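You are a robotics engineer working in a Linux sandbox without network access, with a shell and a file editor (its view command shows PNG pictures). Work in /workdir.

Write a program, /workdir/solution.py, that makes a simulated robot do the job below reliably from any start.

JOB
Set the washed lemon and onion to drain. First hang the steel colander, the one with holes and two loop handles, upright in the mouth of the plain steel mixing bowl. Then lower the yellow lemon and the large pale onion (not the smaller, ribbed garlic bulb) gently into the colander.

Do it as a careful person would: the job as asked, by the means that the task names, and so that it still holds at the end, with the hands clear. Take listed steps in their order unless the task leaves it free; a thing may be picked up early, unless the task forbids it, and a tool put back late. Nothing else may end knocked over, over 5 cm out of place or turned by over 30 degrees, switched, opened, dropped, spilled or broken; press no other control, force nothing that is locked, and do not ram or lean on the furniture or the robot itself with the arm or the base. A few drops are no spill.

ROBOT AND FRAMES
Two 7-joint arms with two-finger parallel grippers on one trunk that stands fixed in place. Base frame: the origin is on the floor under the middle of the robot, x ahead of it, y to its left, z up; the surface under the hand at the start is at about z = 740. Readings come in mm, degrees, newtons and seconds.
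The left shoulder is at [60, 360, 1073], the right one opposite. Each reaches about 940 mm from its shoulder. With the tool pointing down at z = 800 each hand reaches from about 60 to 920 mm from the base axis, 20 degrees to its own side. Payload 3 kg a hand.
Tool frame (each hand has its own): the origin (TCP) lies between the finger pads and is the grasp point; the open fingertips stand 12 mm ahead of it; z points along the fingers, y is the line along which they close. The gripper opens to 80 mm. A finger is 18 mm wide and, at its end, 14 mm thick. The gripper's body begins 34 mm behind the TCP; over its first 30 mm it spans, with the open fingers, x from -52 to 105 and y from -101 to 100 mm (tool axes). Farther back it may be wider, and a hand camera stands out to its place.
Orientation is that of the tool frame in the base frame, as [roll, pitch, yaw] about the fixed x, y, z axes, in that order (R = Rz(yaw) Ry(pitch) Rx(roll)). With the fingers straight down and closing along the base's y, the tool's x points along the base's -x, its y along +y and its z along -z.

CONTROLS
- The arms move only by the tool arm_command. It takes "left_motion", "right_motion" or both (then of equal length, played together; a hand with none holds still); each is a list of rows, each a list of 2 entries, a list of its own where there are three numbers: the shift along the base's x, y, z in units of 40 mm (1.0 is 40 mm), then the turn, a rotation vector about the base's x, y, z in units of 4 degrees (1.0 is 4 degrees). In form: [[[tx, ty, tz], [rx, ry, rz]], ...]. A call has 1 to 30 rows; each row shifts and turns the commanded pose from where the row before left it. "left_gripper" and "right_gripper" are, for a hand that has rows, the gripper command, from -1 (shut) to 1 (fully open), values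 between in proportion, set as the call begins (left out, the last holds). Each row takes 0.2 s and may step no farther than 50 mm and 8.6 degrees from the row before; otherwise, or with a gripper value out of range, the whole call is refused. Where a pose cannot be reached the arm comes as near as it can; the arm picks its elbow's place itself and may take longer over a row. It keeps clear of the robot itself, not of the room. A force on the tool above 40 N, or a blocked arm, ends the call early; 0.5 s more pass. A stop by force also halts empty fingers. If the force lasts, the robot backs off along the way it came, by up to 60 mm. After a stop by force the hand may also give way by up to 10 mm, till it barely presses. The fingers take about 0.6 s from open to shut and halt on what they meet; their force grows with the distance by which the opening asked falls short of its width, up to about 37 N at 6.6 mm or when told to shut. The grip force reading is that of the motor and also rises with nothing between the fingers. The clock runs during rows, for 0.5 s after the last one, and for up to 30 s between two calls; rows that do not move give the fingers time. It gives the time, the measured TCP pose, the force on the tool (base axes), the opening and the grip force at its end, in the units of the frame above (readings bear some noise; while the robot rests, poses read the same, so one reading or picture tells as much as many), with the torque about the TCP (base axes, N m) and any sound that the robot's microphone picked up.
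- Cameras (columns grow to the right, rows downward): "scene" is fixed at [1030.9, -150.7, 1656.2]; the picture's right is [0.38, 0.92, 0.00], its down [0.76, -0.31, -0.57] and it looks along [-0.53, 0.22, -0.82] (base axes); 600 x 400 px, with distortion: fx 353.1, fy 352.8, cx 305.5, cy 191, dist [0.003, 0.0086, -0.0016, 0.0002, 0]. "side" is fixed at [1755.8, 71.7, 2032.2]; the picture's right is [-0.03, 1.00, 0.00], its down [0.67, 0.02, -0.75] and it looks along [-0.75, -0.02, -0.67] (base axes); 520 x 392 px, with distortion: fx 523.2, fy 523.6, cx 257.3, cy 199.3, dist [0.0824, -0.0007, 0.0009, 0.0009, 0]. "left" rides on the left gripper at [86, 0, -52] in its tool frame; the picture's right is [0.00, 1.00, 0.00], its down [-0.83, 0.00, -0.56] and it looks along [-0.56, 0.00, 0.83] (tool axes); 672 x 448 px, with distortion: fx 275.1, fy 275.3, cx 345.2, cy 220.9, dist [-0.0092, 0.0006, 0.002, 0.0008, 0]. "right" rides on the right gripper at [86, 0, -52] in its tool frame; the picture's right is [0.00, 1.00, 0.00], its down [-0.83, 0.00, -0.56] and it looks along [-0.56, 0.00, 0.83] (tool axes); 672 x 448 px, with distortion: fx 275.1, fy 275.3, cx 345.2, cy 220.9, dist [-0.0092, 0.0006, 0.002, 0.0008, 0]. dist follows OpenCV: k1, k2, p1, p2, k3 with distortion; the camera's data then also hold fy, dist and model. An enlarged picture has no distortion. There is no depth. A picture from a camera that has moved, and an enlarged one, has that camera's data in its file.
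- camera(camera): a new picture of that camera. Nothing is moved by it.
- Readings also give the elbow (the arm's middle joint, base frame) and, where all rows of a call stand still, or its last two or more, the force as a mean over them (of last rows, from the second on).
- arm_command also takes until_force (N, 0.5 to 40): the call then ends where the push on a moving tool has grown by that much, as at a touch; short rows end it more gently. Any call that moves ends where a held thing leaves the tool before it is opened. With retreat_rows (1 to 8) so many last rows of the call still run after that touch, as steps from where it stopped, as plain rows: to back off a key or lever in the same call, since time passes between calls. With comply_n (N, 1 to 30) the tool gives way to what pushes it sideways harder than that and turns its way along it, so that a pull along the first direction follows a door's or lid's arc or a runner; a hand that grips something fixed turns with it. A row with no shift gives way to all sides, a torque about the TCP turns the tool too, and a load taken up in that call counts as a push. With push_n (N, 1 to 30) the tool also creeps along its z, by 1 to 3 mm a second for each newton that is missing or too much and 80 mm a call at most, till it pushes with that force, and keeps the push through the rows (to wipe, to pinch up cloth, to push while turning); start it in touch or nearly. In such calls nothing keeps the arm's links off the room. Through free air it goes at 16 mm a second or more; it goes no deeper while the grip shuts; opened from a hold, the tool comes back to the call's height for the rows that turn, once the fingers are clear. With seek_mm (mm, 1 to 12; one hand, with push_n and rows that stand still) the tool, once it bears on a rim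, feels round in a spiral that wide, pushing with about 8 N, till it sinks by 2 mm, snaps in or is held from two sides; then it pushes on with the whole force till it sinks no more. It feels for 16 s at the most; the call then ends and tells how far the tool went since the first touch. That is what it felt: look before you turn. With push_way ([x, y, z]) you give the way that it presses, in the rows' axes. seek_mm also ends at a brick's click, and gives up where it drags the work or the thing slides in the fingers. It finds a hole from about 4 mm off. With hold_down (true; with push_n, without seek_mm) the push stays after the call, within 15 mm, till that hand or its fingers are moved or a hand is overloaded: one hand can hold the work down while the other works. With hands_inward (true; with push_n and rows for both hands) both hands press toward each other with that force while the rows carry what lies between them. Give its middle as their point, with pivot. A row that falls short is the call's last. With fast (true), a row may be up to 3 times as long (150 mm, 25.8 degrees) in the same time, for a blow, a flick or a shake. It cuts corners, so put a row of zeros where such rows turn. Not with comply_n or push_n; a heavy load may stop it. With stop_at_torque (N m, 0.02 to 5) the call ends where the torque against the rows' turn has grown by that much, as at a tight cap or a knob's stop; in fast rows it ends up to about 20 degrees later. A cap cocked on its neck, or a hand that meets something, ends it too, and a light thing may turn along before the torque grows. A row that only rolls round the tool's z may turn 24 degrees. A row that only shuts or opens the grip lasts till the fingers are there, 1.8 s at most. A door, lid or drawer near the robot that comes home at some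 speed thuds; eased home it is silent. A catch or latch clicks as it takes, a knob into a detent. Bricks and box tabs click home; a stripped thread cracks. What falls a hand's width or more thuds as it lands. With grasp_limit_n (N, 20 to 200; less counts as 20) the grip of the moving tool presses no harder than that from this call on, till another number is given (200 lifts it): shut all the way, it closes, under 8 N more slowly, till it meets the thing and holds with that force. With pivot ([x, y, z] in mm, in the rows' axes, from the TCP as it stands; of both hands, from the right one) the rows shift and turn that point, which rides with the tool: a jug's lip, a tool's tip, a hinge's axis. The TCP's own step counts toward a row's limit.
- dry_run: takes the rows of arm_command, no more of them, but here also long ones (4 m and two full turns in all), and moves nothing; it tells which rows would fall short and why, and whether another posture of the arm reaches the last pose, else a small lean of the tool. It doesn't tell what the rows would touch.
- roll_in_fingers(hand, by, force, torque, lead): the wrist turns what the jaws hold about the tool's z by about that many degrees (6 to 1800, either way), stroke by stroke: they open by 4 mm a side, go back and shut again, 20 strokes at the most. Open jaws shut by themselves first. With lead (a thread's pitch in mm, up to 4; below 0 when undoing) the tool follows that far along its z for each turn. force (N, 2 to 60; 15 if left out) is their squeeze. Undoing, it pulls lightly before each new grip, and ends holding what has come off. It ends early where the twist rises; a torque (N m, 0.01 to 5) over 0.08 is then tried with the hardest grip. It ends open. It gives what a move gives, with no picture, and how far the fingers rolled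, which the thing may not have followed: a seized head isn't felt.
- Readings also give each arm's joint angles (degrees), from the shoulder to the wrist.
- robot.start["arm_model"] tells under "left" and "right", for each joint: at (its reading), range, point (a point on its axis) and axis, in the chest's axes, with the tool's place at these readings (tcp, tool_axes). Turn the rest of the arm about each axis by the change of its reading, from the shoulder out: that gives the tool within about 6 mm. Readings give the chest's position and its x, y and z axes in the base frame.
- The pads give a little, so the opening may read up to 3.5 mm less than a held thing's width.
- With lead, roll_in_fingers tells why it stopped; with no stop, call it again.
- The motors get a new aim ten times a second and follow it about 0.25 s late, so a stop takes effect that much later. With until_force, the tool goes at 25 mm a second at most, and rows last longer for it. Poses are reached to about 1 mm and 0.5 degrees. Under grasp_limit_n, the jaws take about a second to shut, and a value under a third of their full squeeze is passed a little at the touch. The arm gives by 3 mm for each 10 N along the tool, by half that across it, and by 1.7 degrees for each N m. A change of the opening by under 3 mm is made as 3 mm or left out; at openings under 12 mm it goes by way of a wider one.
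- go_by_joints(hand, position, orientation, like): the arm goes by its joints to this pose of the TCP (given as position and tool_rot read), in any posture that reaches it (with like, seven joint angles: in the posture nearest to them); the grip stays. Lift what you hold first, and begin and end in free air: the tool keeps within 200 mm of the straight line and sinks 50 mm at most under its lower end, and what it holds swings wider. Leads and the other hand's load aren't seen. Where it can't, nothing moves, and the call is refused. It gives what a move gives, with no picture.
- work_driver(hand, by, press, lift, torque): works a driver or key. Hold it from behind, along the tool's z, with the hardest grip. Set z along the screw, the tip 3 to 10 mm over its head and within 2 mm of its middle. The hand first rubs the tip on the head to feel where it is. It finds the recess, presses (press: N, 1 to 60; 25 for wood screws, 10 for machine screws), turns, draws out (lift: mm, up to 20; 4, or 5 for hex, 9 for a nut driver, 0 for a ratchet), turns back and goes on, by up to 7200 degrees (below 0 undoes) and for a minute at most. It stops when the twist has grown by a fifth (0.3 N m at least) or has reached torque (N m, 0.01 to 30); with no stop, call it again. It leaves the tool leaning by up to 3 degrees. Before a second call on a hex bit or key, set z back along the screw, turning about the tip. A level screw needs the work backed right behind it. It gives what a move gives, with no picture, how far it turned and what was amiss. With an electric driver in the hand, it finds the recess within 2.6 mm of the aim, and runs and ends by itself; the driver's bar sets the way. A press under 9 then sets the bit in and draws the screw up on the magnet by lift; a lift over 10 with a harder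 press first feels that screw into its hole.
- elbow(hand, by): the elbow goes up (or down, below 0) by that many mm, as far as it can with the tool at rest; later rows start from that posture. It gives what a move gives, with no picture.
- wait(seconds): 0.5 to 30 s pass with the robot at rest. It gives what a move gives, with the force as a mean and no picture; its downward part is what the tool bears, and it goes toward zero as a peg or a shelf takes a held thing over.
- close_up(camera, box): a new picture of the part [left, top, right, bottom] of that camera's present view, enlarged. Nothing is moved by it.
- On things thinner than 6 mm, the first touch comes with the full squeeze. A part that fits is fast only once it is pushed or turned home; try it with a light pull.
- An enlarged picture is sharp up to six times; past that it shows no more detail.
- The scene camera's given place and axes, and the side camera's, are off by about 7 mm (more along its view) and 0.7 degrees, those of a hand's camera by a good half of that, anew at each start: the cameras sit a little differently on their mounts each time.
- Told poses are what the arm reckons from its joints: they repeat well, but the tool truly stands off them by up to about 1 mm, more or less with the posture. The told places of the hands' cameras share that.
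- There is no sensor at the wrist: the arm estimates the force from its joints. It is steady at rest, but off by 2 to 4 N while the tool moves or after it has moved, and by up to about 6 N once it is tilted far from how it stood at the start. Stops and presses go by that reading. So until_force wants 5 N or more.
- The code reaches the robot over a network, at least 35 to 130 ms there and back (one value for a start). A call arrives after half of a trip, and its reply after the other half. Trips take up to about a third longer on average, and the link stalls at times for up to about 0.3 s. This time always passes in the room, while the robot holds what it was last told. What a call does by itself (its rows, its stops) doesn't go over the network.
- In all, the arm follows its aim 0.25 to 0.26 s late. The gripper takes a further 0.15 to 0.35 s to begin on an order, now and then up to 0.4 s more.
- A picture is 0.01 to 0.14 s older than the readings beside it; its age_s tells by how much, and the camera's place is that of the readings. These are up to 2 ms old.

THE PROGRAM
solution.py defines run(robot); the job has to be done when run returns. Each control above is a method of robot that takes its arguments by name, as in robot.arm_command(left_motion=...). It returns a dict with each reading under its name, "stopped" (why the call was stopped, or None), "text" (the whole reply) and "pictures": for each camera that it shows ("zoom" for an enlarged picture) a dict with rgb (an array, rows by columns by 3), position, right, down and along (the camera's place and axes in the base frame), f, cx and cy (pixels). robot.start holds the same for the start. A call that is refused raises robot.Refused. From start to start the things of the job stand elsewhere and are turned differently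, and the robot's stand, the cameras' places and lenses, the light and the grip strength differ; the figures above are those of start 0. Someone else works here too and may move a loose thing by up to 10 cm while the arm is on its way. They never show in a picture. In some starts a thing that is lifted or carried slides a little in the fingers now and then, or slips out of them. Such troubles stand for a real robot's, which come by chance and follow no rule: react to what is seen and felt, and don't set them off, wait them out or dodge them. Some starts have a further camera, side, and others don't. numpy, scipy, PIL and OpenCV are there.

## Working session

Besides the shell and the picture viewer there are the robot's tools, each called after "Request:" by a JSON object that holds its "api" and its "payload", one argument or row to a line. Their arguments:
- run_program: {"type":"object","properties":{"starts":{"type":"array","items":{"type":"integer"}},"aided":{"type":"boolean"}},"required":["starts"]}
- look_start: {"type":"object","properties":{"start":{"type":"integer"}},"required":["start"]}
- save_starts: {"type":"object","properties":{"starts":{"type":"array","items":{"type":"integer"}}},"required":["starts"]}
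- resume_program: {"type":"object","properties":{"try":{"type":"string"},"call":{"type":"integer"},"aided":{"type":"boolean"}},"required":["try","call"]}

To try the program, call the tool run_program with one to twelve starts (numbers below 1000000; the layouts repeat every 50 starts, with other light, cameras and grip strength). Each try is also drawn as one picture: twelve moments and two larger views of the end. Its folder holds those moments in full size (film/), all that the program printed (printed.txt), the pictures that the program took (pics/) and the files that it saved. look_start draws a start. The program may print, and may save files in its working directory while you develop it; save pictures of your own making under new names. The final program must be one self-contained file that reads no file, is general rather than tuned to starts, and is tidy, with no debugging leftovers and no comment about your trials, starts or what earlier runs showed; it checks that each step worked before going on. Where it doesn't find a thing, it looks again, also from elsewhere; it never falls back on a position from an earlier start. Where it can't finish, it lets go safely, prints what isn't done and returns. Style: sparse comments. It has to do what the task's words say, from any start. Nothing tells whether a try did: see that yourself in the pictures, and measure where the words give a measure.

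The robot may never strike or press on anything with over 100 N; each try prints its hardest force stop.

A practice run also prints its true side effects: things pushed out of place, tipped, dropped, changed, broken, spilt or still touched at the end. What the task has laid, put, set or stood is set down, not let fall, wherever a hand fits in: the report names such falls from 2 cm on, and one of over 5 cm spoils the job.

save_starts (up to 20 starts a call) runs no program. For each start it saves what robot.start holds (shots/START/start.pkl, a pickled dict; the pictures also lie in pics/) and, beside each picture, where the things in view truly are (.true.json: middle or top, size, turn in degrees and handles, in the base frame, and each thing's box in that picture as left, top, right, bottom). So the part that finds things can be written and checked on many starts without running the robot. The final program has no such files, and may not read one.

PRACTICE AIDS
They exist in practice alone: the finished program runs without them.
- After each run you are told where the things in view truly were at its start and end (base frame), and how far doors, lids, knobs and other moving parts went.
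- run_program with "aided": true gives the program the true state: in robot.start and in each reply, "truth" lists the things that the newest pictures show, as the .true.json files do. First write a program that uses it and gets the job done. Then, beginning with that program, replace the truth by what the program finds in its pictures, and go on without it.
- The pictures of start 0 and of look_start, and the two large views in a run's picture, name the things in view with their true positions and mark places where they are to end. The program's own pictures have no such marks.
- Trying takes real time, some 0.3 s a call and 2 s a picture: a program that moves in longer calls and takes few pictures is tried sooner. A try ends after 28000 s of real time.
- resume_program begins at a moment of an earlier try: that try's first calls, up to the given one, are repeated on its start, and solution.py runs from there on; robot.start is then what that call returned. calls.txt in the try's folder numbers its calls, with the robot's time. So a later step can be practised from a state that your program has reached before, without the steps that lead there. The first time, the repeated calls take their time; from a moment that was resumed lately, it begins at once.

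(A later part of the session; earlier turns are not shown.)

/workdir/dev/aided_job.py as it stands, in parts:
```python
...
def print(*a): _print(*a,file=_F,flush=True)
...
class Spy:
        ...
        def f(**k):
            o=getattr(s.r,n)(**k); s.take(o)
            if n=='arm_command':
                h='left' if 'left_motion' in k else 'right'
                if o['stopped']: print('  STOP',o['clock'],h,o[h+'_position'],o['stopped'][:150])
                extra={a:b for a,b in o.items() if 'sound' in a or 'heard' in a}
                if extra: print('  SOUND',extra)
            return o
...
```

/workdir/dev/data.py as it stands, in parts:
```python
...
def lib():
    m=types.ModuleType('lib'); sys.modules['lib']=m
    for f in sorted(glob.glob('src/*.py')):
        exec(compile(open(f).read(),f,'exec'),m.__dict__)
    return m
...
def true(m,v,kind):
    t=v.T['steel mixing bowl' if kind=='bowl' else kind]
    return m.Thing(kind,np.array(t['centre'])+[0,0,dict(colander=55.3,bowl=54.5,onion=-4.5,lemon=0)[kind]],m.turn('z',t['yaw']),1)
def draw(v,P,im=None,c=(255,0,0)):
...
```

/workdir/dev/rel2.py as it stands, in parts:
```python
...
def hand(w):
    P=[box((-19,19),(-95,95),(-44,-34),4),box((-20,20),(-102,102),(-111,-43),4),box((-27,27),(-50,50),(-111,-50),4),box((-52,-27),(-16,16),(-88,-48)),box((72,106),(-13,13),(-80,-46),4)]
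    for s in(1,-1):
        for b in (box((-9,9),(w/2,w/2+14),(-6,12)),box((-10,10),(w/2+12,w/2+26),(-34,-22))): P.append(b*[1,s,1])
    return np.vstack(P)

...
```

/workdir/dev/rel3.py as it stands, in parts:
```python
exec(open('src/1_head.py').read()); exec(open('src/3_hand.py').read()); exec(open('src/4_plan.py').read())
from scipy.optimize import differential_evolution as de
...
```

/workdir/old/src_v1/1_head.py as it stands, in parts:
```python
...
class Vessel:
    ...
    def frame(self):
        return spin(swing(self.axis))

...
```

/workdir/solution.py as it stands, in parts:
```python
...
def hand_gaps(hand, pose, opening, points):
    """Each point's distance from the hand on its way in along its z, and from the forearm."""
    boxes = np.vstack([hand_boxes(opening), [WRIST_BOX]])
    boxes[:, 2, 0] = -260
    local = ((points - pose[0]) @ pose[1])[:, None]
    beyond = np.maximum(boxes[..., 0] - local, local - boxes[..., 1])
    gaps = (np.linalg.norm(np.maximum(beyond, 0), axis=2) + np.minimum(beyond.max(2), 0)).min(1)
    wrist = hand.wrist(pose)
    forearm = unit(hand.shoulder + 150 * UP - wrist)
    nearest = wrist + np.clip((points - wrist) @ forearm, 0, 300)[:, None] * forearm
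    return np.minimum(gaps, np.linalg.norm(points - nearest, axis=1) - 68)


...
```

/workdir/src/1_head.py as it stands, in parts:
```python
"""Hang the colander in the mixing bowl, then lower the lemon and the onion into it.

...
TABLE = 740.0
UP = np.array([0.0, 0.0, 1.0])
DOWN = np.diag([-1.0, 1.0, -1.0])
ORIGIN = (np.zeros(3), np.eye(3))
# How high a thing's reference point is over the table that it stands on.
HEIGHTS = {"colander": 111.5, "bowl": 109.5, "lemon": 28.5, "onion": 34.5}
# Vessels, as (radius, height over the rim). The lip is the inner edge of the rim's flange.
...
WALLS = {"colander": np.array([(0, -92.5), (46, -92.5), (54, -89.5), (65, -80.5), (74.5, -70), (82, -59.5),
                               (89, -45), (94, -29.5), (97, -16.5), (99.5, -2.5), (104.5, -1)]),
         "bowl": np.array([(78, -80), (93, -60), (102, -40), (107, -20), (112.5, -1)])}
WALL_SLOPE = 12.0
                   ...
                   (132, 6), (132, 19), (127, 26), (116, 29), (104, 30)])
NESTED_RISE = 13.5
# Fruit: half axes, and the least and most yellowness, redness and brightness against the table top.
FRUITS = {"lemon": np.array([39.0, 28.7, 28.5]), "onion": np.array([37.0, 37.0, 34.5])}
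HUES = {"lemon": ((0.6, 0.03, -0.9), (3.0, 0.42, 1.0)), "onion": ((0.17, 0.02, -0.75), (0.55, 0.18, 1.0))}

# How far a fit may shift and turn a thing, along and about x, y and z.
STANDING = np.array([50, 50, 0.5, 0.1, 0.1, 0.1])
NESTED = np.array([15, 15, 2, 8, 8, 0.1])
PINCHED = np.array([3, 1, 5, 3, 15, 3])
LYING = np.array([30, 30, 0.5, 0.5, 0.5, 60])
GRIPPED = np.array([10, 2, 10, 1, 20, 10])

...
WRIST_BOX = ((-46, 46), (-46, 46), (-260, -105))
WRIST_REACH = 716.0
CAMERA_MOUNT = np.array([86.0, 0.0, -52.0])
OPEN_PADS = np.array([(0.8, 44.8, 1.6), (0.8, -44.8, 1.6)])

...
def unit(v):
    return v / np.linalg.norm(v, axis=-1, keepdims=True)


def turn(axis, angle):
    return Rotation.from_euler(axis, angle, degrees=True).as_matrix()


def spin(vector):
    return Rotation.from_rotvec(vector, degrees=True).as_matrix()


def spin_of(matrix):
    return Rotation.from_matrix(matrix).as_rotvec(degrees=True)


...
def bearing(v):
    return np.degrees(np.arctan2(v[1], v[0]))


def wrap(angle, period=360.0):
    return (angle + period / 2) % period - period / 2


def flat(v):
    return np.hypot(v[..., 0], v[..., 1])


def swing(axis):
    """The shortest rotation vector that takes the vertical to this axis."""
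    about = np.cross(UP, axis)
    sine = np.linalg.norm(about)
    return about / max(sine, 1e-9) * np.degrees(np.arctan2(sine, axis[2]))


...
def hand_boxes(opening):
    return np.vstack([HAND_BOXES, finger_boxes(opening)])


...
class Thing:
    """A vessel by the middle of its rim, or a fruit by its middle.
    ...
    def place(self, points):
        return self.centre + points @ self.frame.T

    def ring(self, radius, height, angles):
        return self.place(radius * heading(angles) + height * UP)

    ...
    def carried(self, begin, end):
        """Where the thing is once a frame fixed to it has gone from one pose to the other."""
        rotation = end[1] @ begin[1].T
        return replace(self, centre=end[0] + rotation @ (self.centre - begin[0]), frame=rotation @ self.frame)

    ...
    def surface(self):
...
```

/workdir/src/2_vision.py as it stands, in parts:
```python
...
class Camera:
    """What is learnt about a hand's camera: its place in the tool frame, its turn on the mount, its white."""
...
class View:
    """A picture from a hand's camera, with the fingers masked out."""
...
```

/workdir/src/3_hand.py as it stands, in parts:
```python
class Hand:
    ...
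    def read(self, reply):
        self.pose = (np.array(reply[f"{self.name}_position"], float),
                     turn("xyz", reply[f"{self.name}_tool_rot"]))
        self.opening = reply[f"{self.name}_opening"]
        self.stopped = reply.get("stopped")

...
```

View /workdir/view/a.png

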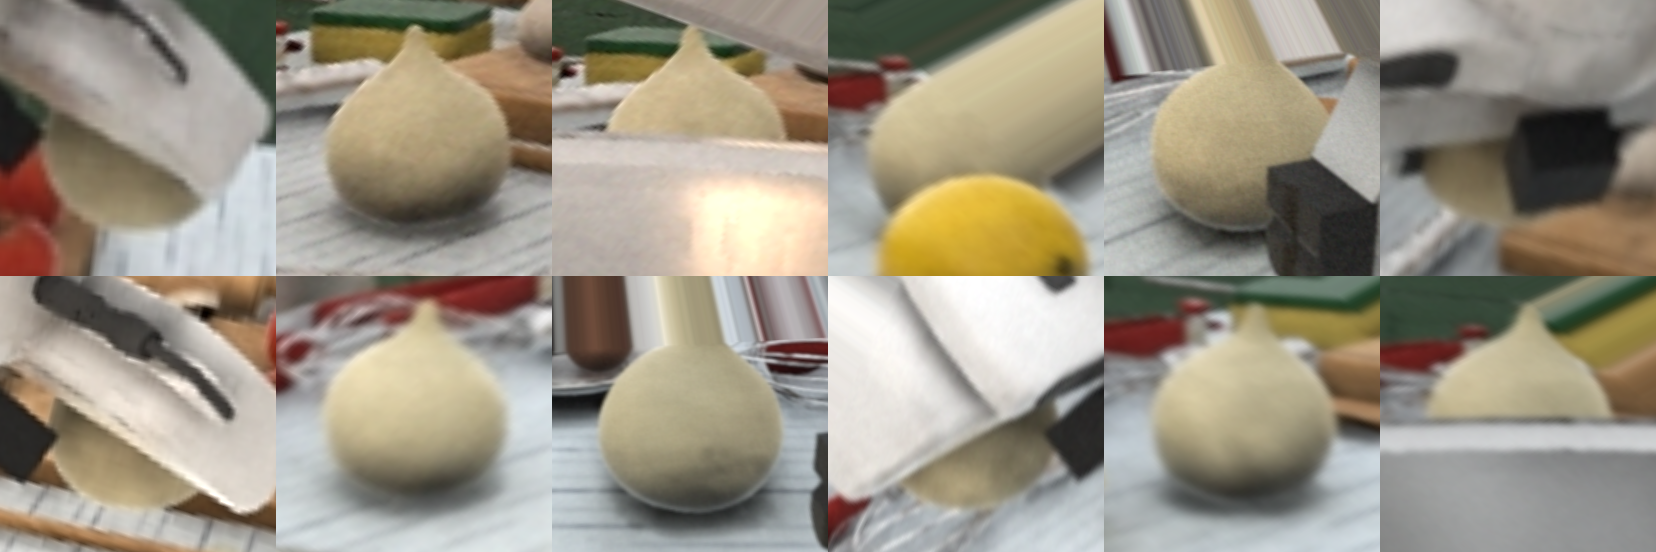

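```bash
cd /workdir && python3 - <<'EOF'
h=open('src/1_head.py').read()
h=h.replace('"lemon": 28.5, "onion": 34.5}','"lemon": 28.2, "onion": 29.0}').replace('np.array([39.0, 28.7, 28.5]), "onion": np.array([37.0, 37.0, 34.5])','np.array([40.0, 29.0, 27.5]), "onion": np.array([36.8, 36.8, 32.0])')
open('src/1_head.py','w').write(h)
EOF
sed -i 's/onion=-4.5/onion=-10/' dev/data.py
cat dev/rel3.py
cat > /tmp/a.py <<'EOF'
import numpy as np
z=np.linspace(0,49,100); r=np.interp(z,[0,10,20,28,35,42,49],[36.8,35,29,20,10,4.5,1.5])
for p in range(0,50,5):
    a=np.radians(p); x=np.r_[r,-r]*np.cos(a)+np.r_[z,z]*np.sin(a); h=-np.r_[r,-r]*np.sin(a)+np.r_[z,z]*np.cos(a)
    print(p,[round(h[abs(x)<w].max()-34,1) for w in(19,22,25)])
EOF
python3 /tmp/a.py; python3 dev/t_fruit.py start15 | grep " o "
```

```text
exec(open('src/1_head.py').read()); exec(open('src/3_hand.py').read()); exec(open('src/4_plan.py').read())
from scipy.optimize import differential_evolution as de
np.set_printoptions(precision=1,suppress=True)
COLANDER_WALL[:,1][:3]-=2
def gaps(pose,opening,points):
    boxes=hand_boxes(opening); boxes[:,2,0]=np.minimum(boxes[:,2,0],-40)
    local=((points-pose[0])@pose[1])[:,None]
    b=np.maximum(boxes[...,0]-local,local-boxes[...,1])
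    return (np.linalg.norm(np.maximum(b,0),axis=2)+np.minimum(b.max(2),0)).min(1)
H=box_edges(hand_boxes(80),5)
for le,ld in ((34,90),(34,70),(28,70),(20,70),(0,0)):
  lem=Fruit('lemon',np.array([-le,0,-62.]),ld); lp=lem.surface()
  for d in (2,6):
    m=2
    def ev(x):
        e,h,ang,psi,roll,pitch=x
        R=turn('z',ang+psi)@turn('x',roll)@turn('y',pitch)@DOWN
        F=e*heading(ang)+h*UP
        cl=min(wall_gap(F)-35.5,np.linalg.norm(lp-F,axis=1).min()-35.5)
        c=wall_gap((H-[0,0,d])@R.T+F).min(); c2=gaps((F-d*R[:,2],R),80,lp).min()
        return h+54,cl,c,c2
    def f(x):
        a,cl,c,c2=ev(x); return a+10*max(0,-cl)+10*max(0,m-c)+10*max(0,m-c2)
    r=de(f,[(15,55),(-60,-20),(-70,70),(170,370),(0,25),(-10,25)],seed=0,maxiter=70,popsize=12,polish=False)
    print(le,ld,d,r.x,np.array(ev(r.x)))
0 [np.float64(15.0), np.float64(15.0), np.float64(15.0)]
5 [np.float64(14.9), np.float64(14.9), np.float64(14.9)]
10 [np.float64(14.5), np.float64(14.5), np.float64(14.5)]
15 [np.float64(13.7), np.float64(13.7), np.float64(13.7)]
20 [np.float64(12.6), np.float64(12.6), np.float64(12.6)]
25 [np.float64(10.7), np.float64(11.0), np.float64(11.0)]
30 [np.float64(6.0), np.float64(8.2), np.float64(9.2)]
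35 [np.float64(2.5), np.float64(3.9), np.float64(5.6)]
40 [np.float64(0.3), np.float64(0.7), np.float64(1.6)]
45 [np.float64(0.6), np.float64(0.6), np.float64(0.6)]
1 o rvey[0 0]0 1.00|vey2[0 -1]0 1.00|p120[0 0]0 1.00|pp55[0 0]0 1.00|app0[0 0]0 1.00|shut[0 0 1]0 1.00|onup[1 0 0]0 1.00|over[-5 -1 -4]0 0.93|ouch[-5 -1 -4]0 1.00|onin[2 11 1]0 0.94
10 o rvey[0 0]0 1.00|vey2[0 0]0 1.00|p120[1 0]0 1.00|pp55[1 -1]0 1.00|app0[1 -1]0 1.00|shut[-1 -2 0]0 1.00|onup[0 -2 -1]0 1.00|over[-6 -1 -3]0 0.97|ouch[-5 -1 -4]0 1.00|onin[1 10 5]0 0.83
15 o rvey[0 0]0 1.00|vey2[0 0]0 1.00|p120[0 0]0 1.00|pp55[0 -1]0 1.00|app0[0 -1]0 1.00|shut[1 0 0]0 1.00|onup[1 0 -1]0 1.00|over[-4 1 -4]0 0.95|ouch[4 3 -3]0 0.46|onin[8 -6 10]0 0.77
2 o rvey[-1 -1]0 1.00|vey2[0 0]0 1.00|p120[0 0]0 1.00|pp55[0 0]0 1.00|app0[0 0]0 1.00|shut[-1 -1 0]0 1.00|onup[0 -1 0]0 1.00|over[-6 -1 -3]0 0.97|ouch[-5 0 -3]0 1.00|onin[3 9 3]0 0.85
21 o rvey[0 -1]0 1.00|vey2[0 -1]0 1.00|p120[-1 0]0 1.00|pp55[-1 0]0 1.00|app0[-1 0]0 1.00|shut[-1 0 1]0 1.00|onup[0 1 1]0 1.00|over[-6 -1 -2]0 0.98|ouch[-6 -1 -2]0 0.97|onin[4 11 0]0 0.93
22 o rvey[-1 0]0 1.00|vey2[-1 1]0 1.00|p120[-1 0]0 1.00|pp55[0 0]0 1.00|app0[0 -1]0 1.00|shut[0 0 1]0 1.00|onup[0 0 0]0 1.00|over[-5 -1 -3]0 0.98|ouch[-5 0 -3]0 0.90|onin[12 -1 3]0 0.96
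26 o rvey[-2 -1]0 1.00|vey2[-2 -1]0 1.00|p120[-1 1]0 1.00|pp55[-1 0]0 1.00|app0[0 0]0 1.00|shut[0 0 0]0 1.00|onup[1 0 -1]0 1.00|over[-5 -1 -3]0 1.00|ouch[-4 -1 -3]0 0.99|onin[10 3 4]0 0.95
4 o rvey[0 0]0 1.00|vey2[0 0]0 1.00|p120[1 0]0 1.00|pp55[0 0]0 1.00|app0[1 0]0 1.00|shut[0 -1 1]0 1.00|onup[0 -1 0]0 1.00|over[-6 0 -3]0 0.98|ouch[-5 -1 -3]0 1.00|onin[4 10 2]0 0.88
6 o rvey[-1 1]0 1.00|vey2[0 1]0 1.00|p120[1 0]0 1.00|pp55[0 0]0 1.00|app0[0 0]0 1.00|shut[0 -1 1]0 1.00|onup[0 0 0]0 1.00|over[-5 0 -3]0 0.98|ouch[-2 -2 -7]0 0.80|onin[3 10 3]0 0.89
8 o rvey[-1 0]0 1.00|vey2[-1 1]0 1.00|p120[0 1]0 1.00|pp55[0 0]0 1.00|app0[0 0]0 1.00|shut[-1 -1 1]0 1.00|onup[-1 -1 0]0 1.00|over[-5 0 -2]0 0.98|ouch[-5 -1 -3]0 1.00|onin[5 6 12]0 0.93
```

```bash
cd /workdir && grep -n -E "onion|STOP|touch at" runs/010_start15/dev.txt | cut -c1-260; grep -h -E "STOP|touch at" runs/010_start{2,4,6,8}/dev.txt | cut -c1-200; tail -30 runs/010_start15/calls.txt | cut -c1-200
```

```text
15:  STOP 34.8 left [539.6, -20.7, 865.4] stopped in row 17 (left hand): the force on the tool changed by as much as was asked; the commanded pose now lies on the row's line, as far along as t
17:   touch at 18.899999999999977
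35:   touch at -10.161153193204655
42:onionapp120 right 94.4 [ 815.  -156.4  873.1] open 79.9 F [-2.0, 0.4, -0.9] [('oni', [864.0, -216.0, 779.0], -22.0, 0)]
43:onionapp55 right 95.8 [ 840.7 -187.5  820.8] open 79.9 F [-1.1, -0.2, -1.0] [('oni', [864.0, -216.0, 779.0], -22.0, 0)]
44:onionapp0 right 99.3 [ 861.7 -214.3  775.6] open 79.9 F [-1.2, 0.8, 0.0] [('oni', [864.0, -216.0, 779.0], -22.0, 0)]
46:onionshut right 101.2 [ 861.8 -213.9  774.9] open 72.1 F [-0.8, 0.2, 0.1] [('oni', [864.0, -216.0, 779.0], -23.0, 0)]
47:onionup right 105.4 [ 845.  -194.4  928.5] open 72.1 F [-1.7, 0.2, -3.5] [('oni', [848.0, -197.0, 932.0], -23.0, 0)]
48:onionwatch left 105.4 [ 595.2  194.9 1187.8] open 79.6 F [0.5, 1.6, 0.5] [('col', [534.0, -120.0, 808.0], 178.0, 3)]
49:onionwatchover left 109.7 [ 595.2  194.9 1187.8] open 79.6 F [0.8, 1.1, 1.1] [('col', [534.0, -120.0, 808.0], 178.0, 3), ('oni', [582.0, -132.0, 934.0], 19.0, 38)]
50:onionover right 109.7 [ 575.7 -131.7  932.9] open 72.1 F [-1.3, -0.8, -1.7] []
51:  STOP 113.8 right [575.5, -130.6, 865.3] stopped in row 6 (right hand): the force on the tool changed by as much as was asked; the commanded pose now lies on the row's line, as far along as t
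52:oniontouch right 113.8 [ 575.5 -130.6  865.3] open 72.1 F [-1.3, -1.5, -0.1] [('oni', [582.0, -131.0, 866.0], 18.0, 37), ('col', [534.0, -120.0, 808.0], 178.0, 3), ('ste', [533.0, -120.0, 795.0], 0.0, 0)]
53:   touch at 30.43236545550633
54:onionopen right 115.8 [ 575.5 -130.5  865.5] open 79.9 F [-1.7, -1.4, 1.7] [('oni', [575.0, -125.0, 865.0], 12.0, 23), ('col', [534.0, -120.0, 808.0], 178.0, 3)]
55:onionleft right 119.2 [ 575.5 -131.3  949.8] open 79.9 F [-1.9, -1.0, -0.3] [('oni', [505.0, -83.0, 802.0], 61.0, 99), ('col', [531.0, -119.0, 808.0], -180.0, 6)]
56:onionin right 125.0 [ 518.9 -120.9 1086.2] open 79.9 F [-1.2, -1.5, 0.2] [('lem', [560.0, -124.0, 799.0], -115.0, 140), ('oni', [505.0, -83.0, 802.0], 61.0, 99), ('col', [531.0, -119.0, 808.0], -180.0, 6), ('ste', [531.0, -119.0, 795.0], 0.0, 0)]
57:onionin left 125.0 [ 595.2  194.9 1187.8] open 79.6 F [0.1, 1.0, 0.2] []
  STOP 36.6 left [359.9, -206.2, 865.1] stopped in row 17 (left hand): the force on the tool changed by as much as was asked; the commanded pose now lies on the row's line, as far along as t
   touch at 18.600000000000023
   touch at -9.339141598070796
  STOP 114.7 right [470.5, -179.1, 830.1] stopped in row 25 (right hand): the force on the tool changed by as much as was asked; the commanded pose now lies on the row's line, as far along as 
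   touch at -4.2607371540771055
  STOP 39.2 left [406.7, -211.1, 864.6] stopped in row 17 (left hand): the force on the tool changed by as much as was asked; the commanded pose now lies on the row's line, as far along as t
   touch at 18.100000000000023
   touch at -10.833595058206242
  STOP 124.3 right [517.8, -175.8, 835.5] stopped in row 22 (right hand): the force on the tool changed by as much as was asked; the commanded pose now lies on the row's line, as far along as 
   touch at 0.2803556713298576
  STOP 35.6 left [491.3, -103.0, 865.0] stopped in row 17 (left hand): the force on the tool changed by as much as was asked; the commanded pose now lies on the row's line, as far along as t
   touch at 18.5
   touch at -10.273418523587452
  STOP 112.0 right [603.1, -73.7, 834.1] stopped in row 23 (right hand): the force on the tool changed by as much as was asked; the commanded pose now lies on the row's line, as far along as 
   touch at -0.8292959400795326
  STOP 38.2 left [430.7, -324.0, 865.1] stopped in row 17 (left hand): the force on the tool changed by as much as was asked; the commanded pose now lies on the row's line, as far along as t
   touch at 18.600000000000023
  STOP 87.1 right [517.8, -373.6, 808.9] stopped in row 25 (right hand): the force on the tool changed by as much as was asked; the commanded pose now lies on the row's line, as far along as 
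   touch at -5.878726690589247
  STOP 129.0 right [541.9, -293.1, 828.5] stopped in row 25 (right hand): the force on the tool changed by as much as was asked; the commanded pose now lies on the row's line, as far along as 
   touch at -6.309113489034644
71 87.2 s dry_run
72 93.0 s arm_command
73 94.4 s arm_command
74 94.4 s camera
75 95.8 s arm_command
76 95.8 s camera
77 98.6 s arm_command
78 99.3 s arm_command
79 99.4 s camera
80 101.2 s arm_command
81 101.2 s camera
82 103.0 s arm_command
83 105.4 s arm_command
84 105.4 s camera
85 105.5 s camera
86 106.3 s dry_run
87 109.7 s arm_command
88 109.8 s camera
89 109.8 s camera
90 112.0 s arm_command
91 113.8 s arm_command
92 113.8 s camera
93 115.8 s arm_command
94 115.9 s camera
95 117.7 s arm_command
96 119.2 s arm_command
97 119.3 s camera
98 125.0 s arm_command
99 125.1 s camera
100 125.2 s camera
```

```bash
cd /workdir && cat > src/3_hand.py <<'EOF'
def backed(pose, distance):
    return pose[0] - distance * pose[1][:, 2], pose[1]


def shifted(pose, shift):
    return pose[0] + shift, pose[1]


def lifted_to(pose, height):
    return shifted(pose, max(0.0, height - pose[0][2]) * UP)


def camera_pose(eye, target, yaw):
    """The pose whose camera stands at eye and sees target clear of the fingers."""
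    rotation = spin(swing(unit(eye - target))) @ turn("z", yaw) @ turn("y", 26) @ DOWN
    return eye - rotation @ CAMERA_MOUNT, rotation


class Hand:
    """One arm with its gripper and camera. pose is where the TCP is, aim where it was told to be."""

    def __init__(self, robot, name):
        self.robot, self.name, self.camera = robot, name, Camera()
        self.side = 1 if name == "left" else -1
        start = robot.start
        joint = np.array(start["arm_model"][name]["point"][1])
        self.shoulder = np.array(start["chest position"]) + joint @ np.array(start["chest axes"])
        self.read(start)
        self.aim = self.pose
        self.held = self.taken_at = None

    def read(self, reply):
        self.pose = np.array(reply[f"{self.name}_position"], float), turn("xyz", reply[f"{self.name}_tool_rot"])
        self.opening = reply[f"{self.name}_opening"]

    def look(self):
        return View(self.robot.camera(camera=self.name)["pictures"][self.name], self.camera, self.pose, self.opening)

    def mid_yaw(self, position):
        return bearing(position - self.shoulder) - 45 * self.side

    def split(self, pose):
        """A pose's yaw, within the wrist's range, its lean, and how far the yaw is off mid-range."""
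        lean = swing(-pose[1][:, 2])
        off = wrap(bearing(spin(-lean) @ -pose[1][:, 0]) - self.mid_yaw(pose[0]))
        return self.mid_yaw(pose[0]) + off, lean, abs(off)

    def wrist(self, pose):
        along = pose[1][..., 2]
        flange = pose[0] - 207 * along
        back = self.shoulder - flange
        return flange + 88 * unit(back - (back * along).sum(-1, keepdims=True) * along)

    def overreach(self, pose):
        return np.linalg.norm(self.wrist(pose) - self.shoulder, axis=-1) - WRIST_REACH

    def may_reach(self, pose):
        return self.overreach(pose) < 0 and self.split(pose)[2] < WRIST_TURN

    def rows(self, poses, step, step_angle, ease):
        rows, last = [], self.aim
        for goal in poses:
            begin = last
            (yaw0, lean0, _), (yaw1, lean1, _) = self.split(begin), self.split(goal)
            size = max(np.linalg.norm(goal[0] - begin[0]) / step,
                       (abs(yaw1 - yaw0) + np.linalg.norm(lean1 - lean0)) / step_angle)
            paces = np.ones(max(1, int(np.ceil(size))))
            if ease and size > 1:
                paces = np.r_[0.4, paces, 0.4]
            for s in np.cumsum(paces) / paces.sum():
                pose = (begin[0] + s * (goal[0] - begin[0]),
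                        spin(lean0 + s * (lean1 - lean0)) @ turn("z", yaw0 + s * (yaw1 - yaw0)) @ DOWN)
                rows.append([((pose[0] - last[0]) / 40).tolist(), (spin_of(pose[1] @ last[1].T) / 4).tolist()])
                last = pose
        return rows

    def reaches(self, *poses):
        if not all(self.may_reach(pose) for pose in poses):
            return False
        try:
            reply = self.robot.dry_run(**{f"{self.name}_motion": self.rows(poses, 400, 45, False)})
        except self.robot.Refused:
            return False
        return "fall short" not in reply["text"]

    def is_at(self, pose):
        return np.linalg.norm(self.pose[0] - pose[0]) < 3 and np.linalg.norm(spin_of(self.pose[1] @ pose[1].T)) < 2.5

    def command(self, rows, opening=None, **options):
        if opening is not None:
            options[f"{self.name}_gripper"] = min(opening, 80) / 40 - 1
        reply = self.robot.arm_command(**{f"{self.name}_motion": rows}, **options)
        self.read(reply)
        if reply["stopped"]:
            self.aim = self.pose
        return not reply["stopped"]

    def move(self, *poses, step=35.0, **options):
        """Go through the poses; tells whether the last was reached without a stop."""
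        for _ in range(2):
            rows = self.rows(poses, step, 7.5, "until_force" not in options)
            if not all(self.command(rows[first:first + 30], **options) for first in range(0, len(rows), 30)):
                return False
            if self.is_at(poses[-1]):
                self.aim = poses[-1]
                return True
            self.aim, poses = self.pose, poses[-1:]
        return False

    def travel(self, pose, **options):
        """Go to a pose by way of the free air over the things on the table."""
        height = TABLE + (255 if self.held and self.held.kind == "colander" else 210)
        way = [lifted_to(self.aim, height)] if self.aim[0][2] < height - 5 else []
        way += [lifted_to(pose, height)] if pose[0][2] < height - 5 else []
        return self.move(*way, pose, step=25 if self.held else 38, **options)

    def grip(self, opening, **options):
        self.command([[[0, 0, 0], [0, 0, 0]]] * 5, opening, **options)

    def holds(self):
        return self.held is not None and GRIPS[self.held.kind][0] < self.opening < GRIPS[self.held.kind][1]

    def load(self, pose=None):
        return self.held.carried(ORIGIN, pose or self.pose)

    def release_opening(self):
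        return 26 if self.held.kind == "colander" else min(80, self.opening + 10)

    def release(self):
        self.grip(self.release_opening() if self.holds() else 40)
        self.held = None
        self.move(backed(self.aim, 30), step=8)
EOF
cat > src/4_plan.py <<'EOF'
def box_edges(boxes, spacing):
    points = []
    for box in boxes:
        ticks = [np.linspace(low, high, int(np.ceil((high - low) / spacing)) + 1) for low, high in box]
        grid = np.stack(np.meshgrid(*ticks), -1).reshape(-1, 3)
        points.append(grid[((grid == box[:, 0]) | (grid == box[:, 1])).sum(1) >= 2])
    return np.vstack(points)


def hand_gaps(hand, pose, opening, points):
    """Each point's distance from the hand on its way in along its z, and from the forearm."""
    boxes = np.vstack([hand_boxes(opening), [WRIST_BOX]])
    boxes[:, 2, 0] = -260
    local = ((points - pose[0]) @ pose[1])[:, None]
    beyond = np.maximum(boxes[..., 0] - local, local - boxes[..., 1])
    gaps = (np.linalg.norm(np.maximum(beyond, 0), axis=2) + np.minimum(beyond.max(2), 0)).min(1)
    wrist = hand.wrist(pose)
    forearm = unit(hand.shoulder + 150 * UP - wrist)
    nearest = wrist + np.clip((points - wrist) @ forearm, 0, 300)[:, None] * forearm
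    return np.minimum(gaps, np.linalg.norm(points - nearest, axis=1) - 68)


def lowest(pose, opening):
    return pose[0][2] + (hand_boxes(opening) * pose[1][2][:, None]).min(2).sum(1).min()


def ranked(plans):
    return [plan[1:] for plan in sorted(plans, key=lambda plan: plan[0])]


def plan_pinches(hand, colander, solid):
    """Pinches of the colander's wall, clear of its handles and with the flange behind the pads."""
    plans = []
    for angle, flip in product(np.arange(0, 360, 10.0), (90, -90)):
        off_side = abs(wrap(angle - 90, 180))
        pose = (colander.ring(98.0, -11.5, angle),
                colander.frame @ turn("z", angle) @ turn("y", WALL_SLOPE) @ turn("z", flip) @ DOWN)
        if off_side > 50 or not hand.may_reach(pose) or lowest(pose, 36) < TABLE + 8:
            continue
        gap = hand_gaps(hand, pose, 36, solid).min()
        if gap > 0:
            facing = abs(wrap(bearing(pose[0] - colander.centre) - bearing(hand.shoulder - colander.centre)))
            plans.append((off_side / 2 + facing / 4 + hand.split(pose)[2] / 8 + max(0, 30 - gap) - pose[0][2], pose, 36))
    return ranked(plans)


def plan_hangs(hand, held, bowl):
    """Poses that hold the colander in the bowl's mouth, as low as the outer finger allows."""
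    plans = []
    outward = unit(-held.centre @ held.frame * [1, 1, 0])
    dip = spin(HANG_DIP * np.cross(outward, UP))
    for angle in range(0, 360, 10):
        rotation = turn("z", angle) @ dip @ held.frame.T
        pose = (bowl.centre + NESTED_RISE * UP - rotation @ held.centre, rotation)
        pose = shifted(pose, max(0.0, bowl.centre[2] + 2 - lowest(pose, 3)) * UP)
        if hand.may_reach(pose):
            facing = abs(wrap(bearing(pose[0] - bowl.centre) - bearing(hand.shoulder - bowl.centre)))
            yaw, _, off = hand.split(pose)
            plans.append((max(0, facing - 45) + max(0, off - 100) + abs(yaw - hand.split(hand.aim)[0]) / 4, pose))
    return ranked(plans)


def plan_grasps(hand, fruit, solid, clutter):
    """Grasps of a fruit round its widest part. For the onion the hand leans, to clear its pointed top."""
    solid = np.vstack([solid[flat(solid - fruit.centre) < 380][::2], solid[:1]])
    lemon = fruit.kind == "lemon"
    pitches = (-30, -15, 0, 12, 22, 30, 38) if lemon else (-44, -36, -30, 30, 35, 38)
    plans = []
    for yaw, pitch, roll in product(range(0, 360, 10), pitches, (0, -8, 8, -15, 15, -21, 21)):
        if lemon:
            askew = abs(wrap(yaw - bearing(fruit.frame[:, 0]), 180))
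            opening, depth = min(80, 74 + askew / 5), 1.0 + np.hypot(pitch, roll) / 15
            cost = askew ** 2 / 40 + abs(pitch) / 4 + abs(roll) / 2
        else:
            opening, depth = 80, np.interp(abs(pitch), (30, 35, 38), (9.0, 5.5, 4.5))
            cost = 3 * depth + abs(pitch - 10) / 6 + abs(roll) / 2
        rotation = turn("z", yaw) @ turn("y", pitch) @ turn("x", roll) @ DOWN
        pose = (fruit.centre - depth * rotation[:, 2], rotation)
        headroom = lowest(pose, opening) - TABLE - max(0.0, fruit.rise - 5)
        if cost > 80 or headroom < 2.5 or not hand.may_reach(pose):
            continue
        gap = hand_gaps(hand, pose, opening, solid).min()
        if gap > 2:
            cost += max(0, 15 - gap) ** 2 / 4 + max(0, 8 - headroom)
            cost += hand.split(pose)[2] / 12 + max(0, hand.overreach(pose) + 14)
            cost += 2 * np.sqrt(np.clip(8 - hand_gaps(hand, pose, opening, clutter), 0, 20).sum())
            plans.append((cost, pose, opening))
    return ranked(plans)


def resting_heights(points, inside, margin):
    """How high sets of points must be lifted to clear the colander and the fruit inside, in its frame."""
    ground = np.interp(flat(points) + margin, *WALLS["colander"].T) + margin
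    for fruit in inside:
        half, turned = FRUITS[fruit.kind] + margin, turn("z", bearing(fruit.frame[:, 0]))
        cap = 1 - (((points - fruit.centre) @ turned[:, :2] / half[:2]) ** 2).sum(-1)
        ground = np.maximum(ground, np.where(cap > 0, fruit.centre[2] + half[2] * np.sqrt(abs(cap)), -np.inf))
    return (ground - points[..., 2]).max(-1)


def plan_releases(hand, colander, inside):
    """Poses that bring the held fruit lowest into the colander, each with how much lower it may feel its way.

    The hand is as wide as the colander, so it has to lean: one end dips in, the other stays over the rim.
    A first fruit goes to one side, to leave room for the second.
    """
    inside = [fruit.carried((colander.centre, colander.frame), ORIGIN) for fruit in inside]
    body = box_edges(hand_boxes(hand.release_opening()), 6) - hand.held.centre
    skin = hand.held.surface() - hand.held.centre
    mid_yaw = hand.mid_yaw(colander.centre) - bearing(colander.frame[:, 0])
    yaw_now = hand.split(hand.aim)[0] - hand.mid_yaw(colander.centre)
    limits = np.array([50, 50, WRIST_TURN - 20, 24, 24])
    random = np.random.default_rng(0)
    trials = random.uniform(-limits, limits, (2000, 5))
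    for spread in (0.12, 0.08, 0.05, 0.03, 0.02, 0.01):
        local = turn("ZXY", trials[:, 2:] + [mid_yaw, 0, 0]) @ DOWN
        places = np.c_[trials[:, :2], np.zeros(len(trials))]
        rest = resting_heights(places[:, None] + skin @ local.swapaxes(1, 2), inside, 0.0)
        limit = resting_heights(places[:, None] + body @ local.swapaxes(1, 2), inside, 3.0)
        middles = colander.place(places + np.outer(np.maximum(rest, limit), UP))
        rotations = colander.frame @ local
        positions = middles - rotations @ hand.held.centre
        costs = (middles[:, 2] + np.maximum(limit - rest, 0) / 4 + flat(trials[:, 3:]) / 10
                 + abs(trials[:, 2] - yaw_now) / 50 + np.maximum(hand.overreach((positions, rotations)) + 20, 0)
                 + (0 if inside else np.maximum(35 - flat(places), 0)))
        best = np.argsort(costs)[:60]
        trials = np.vstack([trials[best], np.repeat(trials[best], 8, 0) + spread * limits * random.normal(size=(480, 5))])
        trials = np.clip(trials, -limits, limits)
    return [((positions[i], rotations[i]), np.clip(rest[i] - limit[i] + 3, 3, 10)) for i in best[::6]]
EOF
python3 - <<'EOF'
h=open('src/1_head.py').read()
h=h.replace("WRIST_REACH = 716.0\n","WRIST_REACH = 716.0\nWRIST_TURN = 140.0\n")
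h=h.replace("NESTED_RISE = 13.5\n","NESTED_RISE = 13.5\nHANG_DIP = 2.5\nMOST_TILT = 9.0\n")
h=h.replace("\n# How far a fit may","# The least and most opening that shows a thing is held, and the squeeze in N.\nGRIPS = {\"colander\": (1.2, 12, 200), \"lemon\": (42, 72, 20), \"onion\": (60, 78.5, 28)}\n\n# How far a fit may")
h=h.replace("NESTED = np.array([15, 15, 2, 8, 8, 0.1])","NESTED = np.array([15, 15, 4, 8, 8, 0.1])")
h=h.replace("GRIPPED =","CRADLED = np.array([30, 30, 4, 0.5, 0.5, 60])\nGRIPPED =")
open('src/1_head.py','w').write(h)
EOF
cat > /tmp/a.py <<'EOF'
import sys; sys.path.insert(0,'dev')
from data import *
m=lib()
class R: start=pickle.load(open('shots/4/start.pkl','rb'))
h=m.Hand(R,'right')
for tilt in (0,5):
  col=m.Thing('colander',np.array([504,-224,863.]),m.turn('x',tilt)@m.turn('z',70))
  for p in (0,30):
    h.held=m.Thing('lemon',np.array([0,0,1+p/15]),m.turn('y',p)); h.opening=54
    t0=time.process_time(); P=m.plan_releases(h,col,[]); dt=time.process_time()-t0
    pose,extra=P[0]; f=h.load(pose); loc=f.carried((col.centre,col.frame),m.ORIGIN)
    print('lemon',tilt,p,loc.centre,m.flat(loc.centre).round(),'extra',extra.round(1),h.split(pose),round(dt,2))
    for e in (35,25,10,0):
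      lem=m.Thing('lemon',col.place(np.r_[loc.centre[:2]/m.flat(loc.centre)*e,-64]),m.turn('z',m.bearing(f.frame[:,0])))
      for pp in (35,-36):
        h.held=m.Thing('onion',np.array([0,0,5.5]),m.turn('y',pp)); h.opening=72
        t0=time.process_time(); P=m.plan_releases(h,col,[lem]); dt=time.process_time()-t0
        pose,extra=P[0]; o=h.load(pose).carried((col.centre,col.frame),m.ORIGIN)
        print('    onion',e,pp,o.centre,m.flat(o.centre).round(),'fall',(o.centre[2]+61).round(1),'extra',extra.round(1),h.split(pose)[1],round(dt,2))
EOF
python3 /tmp/a.py
```

```text
lemon 0 0 [ 29.2  18.6 -53.6] 35.0 extra 3.0 (np.float64(-5.125297499364635), array([19.6,  7.5, -0. ]), np.float64(71.35672791063082)) 0.24
    onion 35 35 [-31.8   2.  -54.3] 32.0 fall 6.7 extra 3.0 [-18.8   5.6   0. ] 0.4
    onion 35 -36 [-20.  -27.5 -51.2] 34.0 fall 9.8 extra 3.0 [-16.6  -9.2   0. ] 0.34
    onion 25 35 [-25.1 -26.8 -41.2] 37.0 fall 19.8 extra 3.0 [-9.  -5.9  0. ] 0.35
    onion 25 -36 [-32.7 -20.1 -43.6] 38.0 fall 17.4 extra 3.4 [-20.7  -1.1   0. ] 0.36
    onion 10 35 [-27.1 -41.7 -36.4] 50.0 fall 24.6 extra 3.6 [ 0.5  0.3 -0. ] 0.34
    onion 10 -36 [-48.6  10.3 -36.3] 50.0 fall 24.7 extra 3.6 [ 0.5  0.  -0. ] 0.35
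    onion 0 35 [ 50.   14.6 -30.5] 52.0 fall 30.5 extra 3.3 [ 5.7  2.7 -0. ] 0.36
    onion 0 -36 [-49.6 -17.  -30.4] 52.0 fall 30.6 extra 3.7 [-2.8  2.3  0. ] 0.35
lemon 0 30 [ 25.7  26.2 -55.4] 37.0 extra 3.0 (np.float64(6.696161487759923), array([18., 12., -0.]), np.float64(59.73085297020231)) 0.17
    onion 35 35 [-28.6  -6.6 -47.8] 29.0 fall 13.2 extra 3.0 [-5.3  7.2  0. ] 0.35
    onion 35 -36 [-36.   -1.8 -49.6] 36.0 fall 11.4 extra 3.4 [-21.7   4.4   0. ] 0.34
    onion 25 35 [-24.9 -28.9 -46.6] 38.0 fall 14.4 extra 3.0 [-24.7  -8.3   0. ] 0.35
    onion 25 -36 [-25.5 -23.6 -42.6] 35.0 fall 18.4 extra 3.0 [-7.6 -3.   0. ] 0.43
    onion 10 35 [-28.3 -36.3 -37.3] 46.0 fall 23.7 extra 3.0 [ 0.1 -0.1  0. ] 0.35
    onion 10 -36 [-43.8 -21.5 -37.3] 49.0 fall 23.7 extra 3.0 [-0.   0.1  0. ] 0.34
    onion 0 35 [-39.  -34.1 -29.5] 52.0 fall 31.5 extra 3.0 [-3.6  2.4  0. ] 0.35
    onion 0 -36 [ 28.4  44.1 -29.9] 52.0 fall 31.1 extra 3.2 [ 3.9 -2.2  0. ] 0.35
lemon 5 0 [-30.2 -18.2 -52.1] 35.0 extra 3.0 (np.float64(18.858185819642536), array([-15.5,   3.3,   0. ]), np.float64(39.421814743718585)) 0.17
    onion 35 35 [ 19.2  25.8 -49.6] 32.0 fall 11.4 extra 3.0 [13.3  8.6 -0. ] 0.35
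    onion 35 -36 [ 18.4  27.4 -49. ] 33.0 fall 12.0 extra 3.0 [14.   8.4 -0. ] 0.43
    onion 25 35 [ 28.1  23.  -44. ] 36.0 fall 17.0 extra 3.0 [16.2  3.8 -0. ] 0.37
    onion 25 -36 [ 30.   19.  -44.5] 35.0 fall 16.5 extra 3.2 [14.1  0.8 -0. ] 0.36
    onion 10 35 [ 48.7   3.1 -37.2] 49.0 fall 23.8 extra 3.1 [ 5.1 -0.1  0. ] 0.37
    onion 10 -36 [ 26.2  41.3 -37.4] 49.0 fall 23.6 extra 3.0 [ 5.5  0.3 -0. ] 0.36
    onion 0 35 [-37.9 -35.5 -30.5] 52.0 fall 30.5 extra 3.1 [ 0.2  1.7 -0. ] 0.38
    onion 0 -36 [-43.5 -28.9 -30.5] 52.0 fall 30.5 extra 5.9 [ 0.6 -2.4  0. ] 0.48
lemon 5 30 [-35.   -0.8 -55.2] 35.0 extra 3.0 (np.float64(6.93339234094455), array([-13.8,   7.2,   0. ]), np.float64(52.13596155253518)) 0.19
    onion 35 35 [ 25.1  18.1 -48.3] 31.0 fall 12.7 extra 3.0 [12.5  5.  -0. ] 0.41
    onion 35 -36 [ 23.5  25.5 -46.1] 35.0 fall 14.9 extra 3.0 [15.5  5.8 -0. ] 0.41
    onion 25 35 [ 37.5  -3.5 -44. ] 38.0 fall 17.0 extra 3.0 [18.7 -5.5  0. ] 0.39
    onion 25 -36 [ 30.5  20.8 -40.7] 37.0 fall 20.3 extra 3.7 [ 7.8 -1.5  0. ] 0.38
    onion 10 35 [ 44.7  12.5 -37.2] 46.0 fall 23.8 extra 3.1 [ 5.6 -0.1  0. ] 0.5
    onion 10 -36 [ 49.2  15.5 -37.2] 52.0 fall 23.8 extra 3.0 [ 4.5 -0.1  0. ] 0.4
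    onion 0 35 [-36.3 -38.2 -29.2] 53.0 fall 31.8 extra 3.8 [ 0.1  1.9 -0. ] 0.39
    onion 0 -36 [-50.  -17.  -29.8] 53.0 fall 31.2 extra 7.3 [ 5.6 -0.4  0. ] 0.4
```

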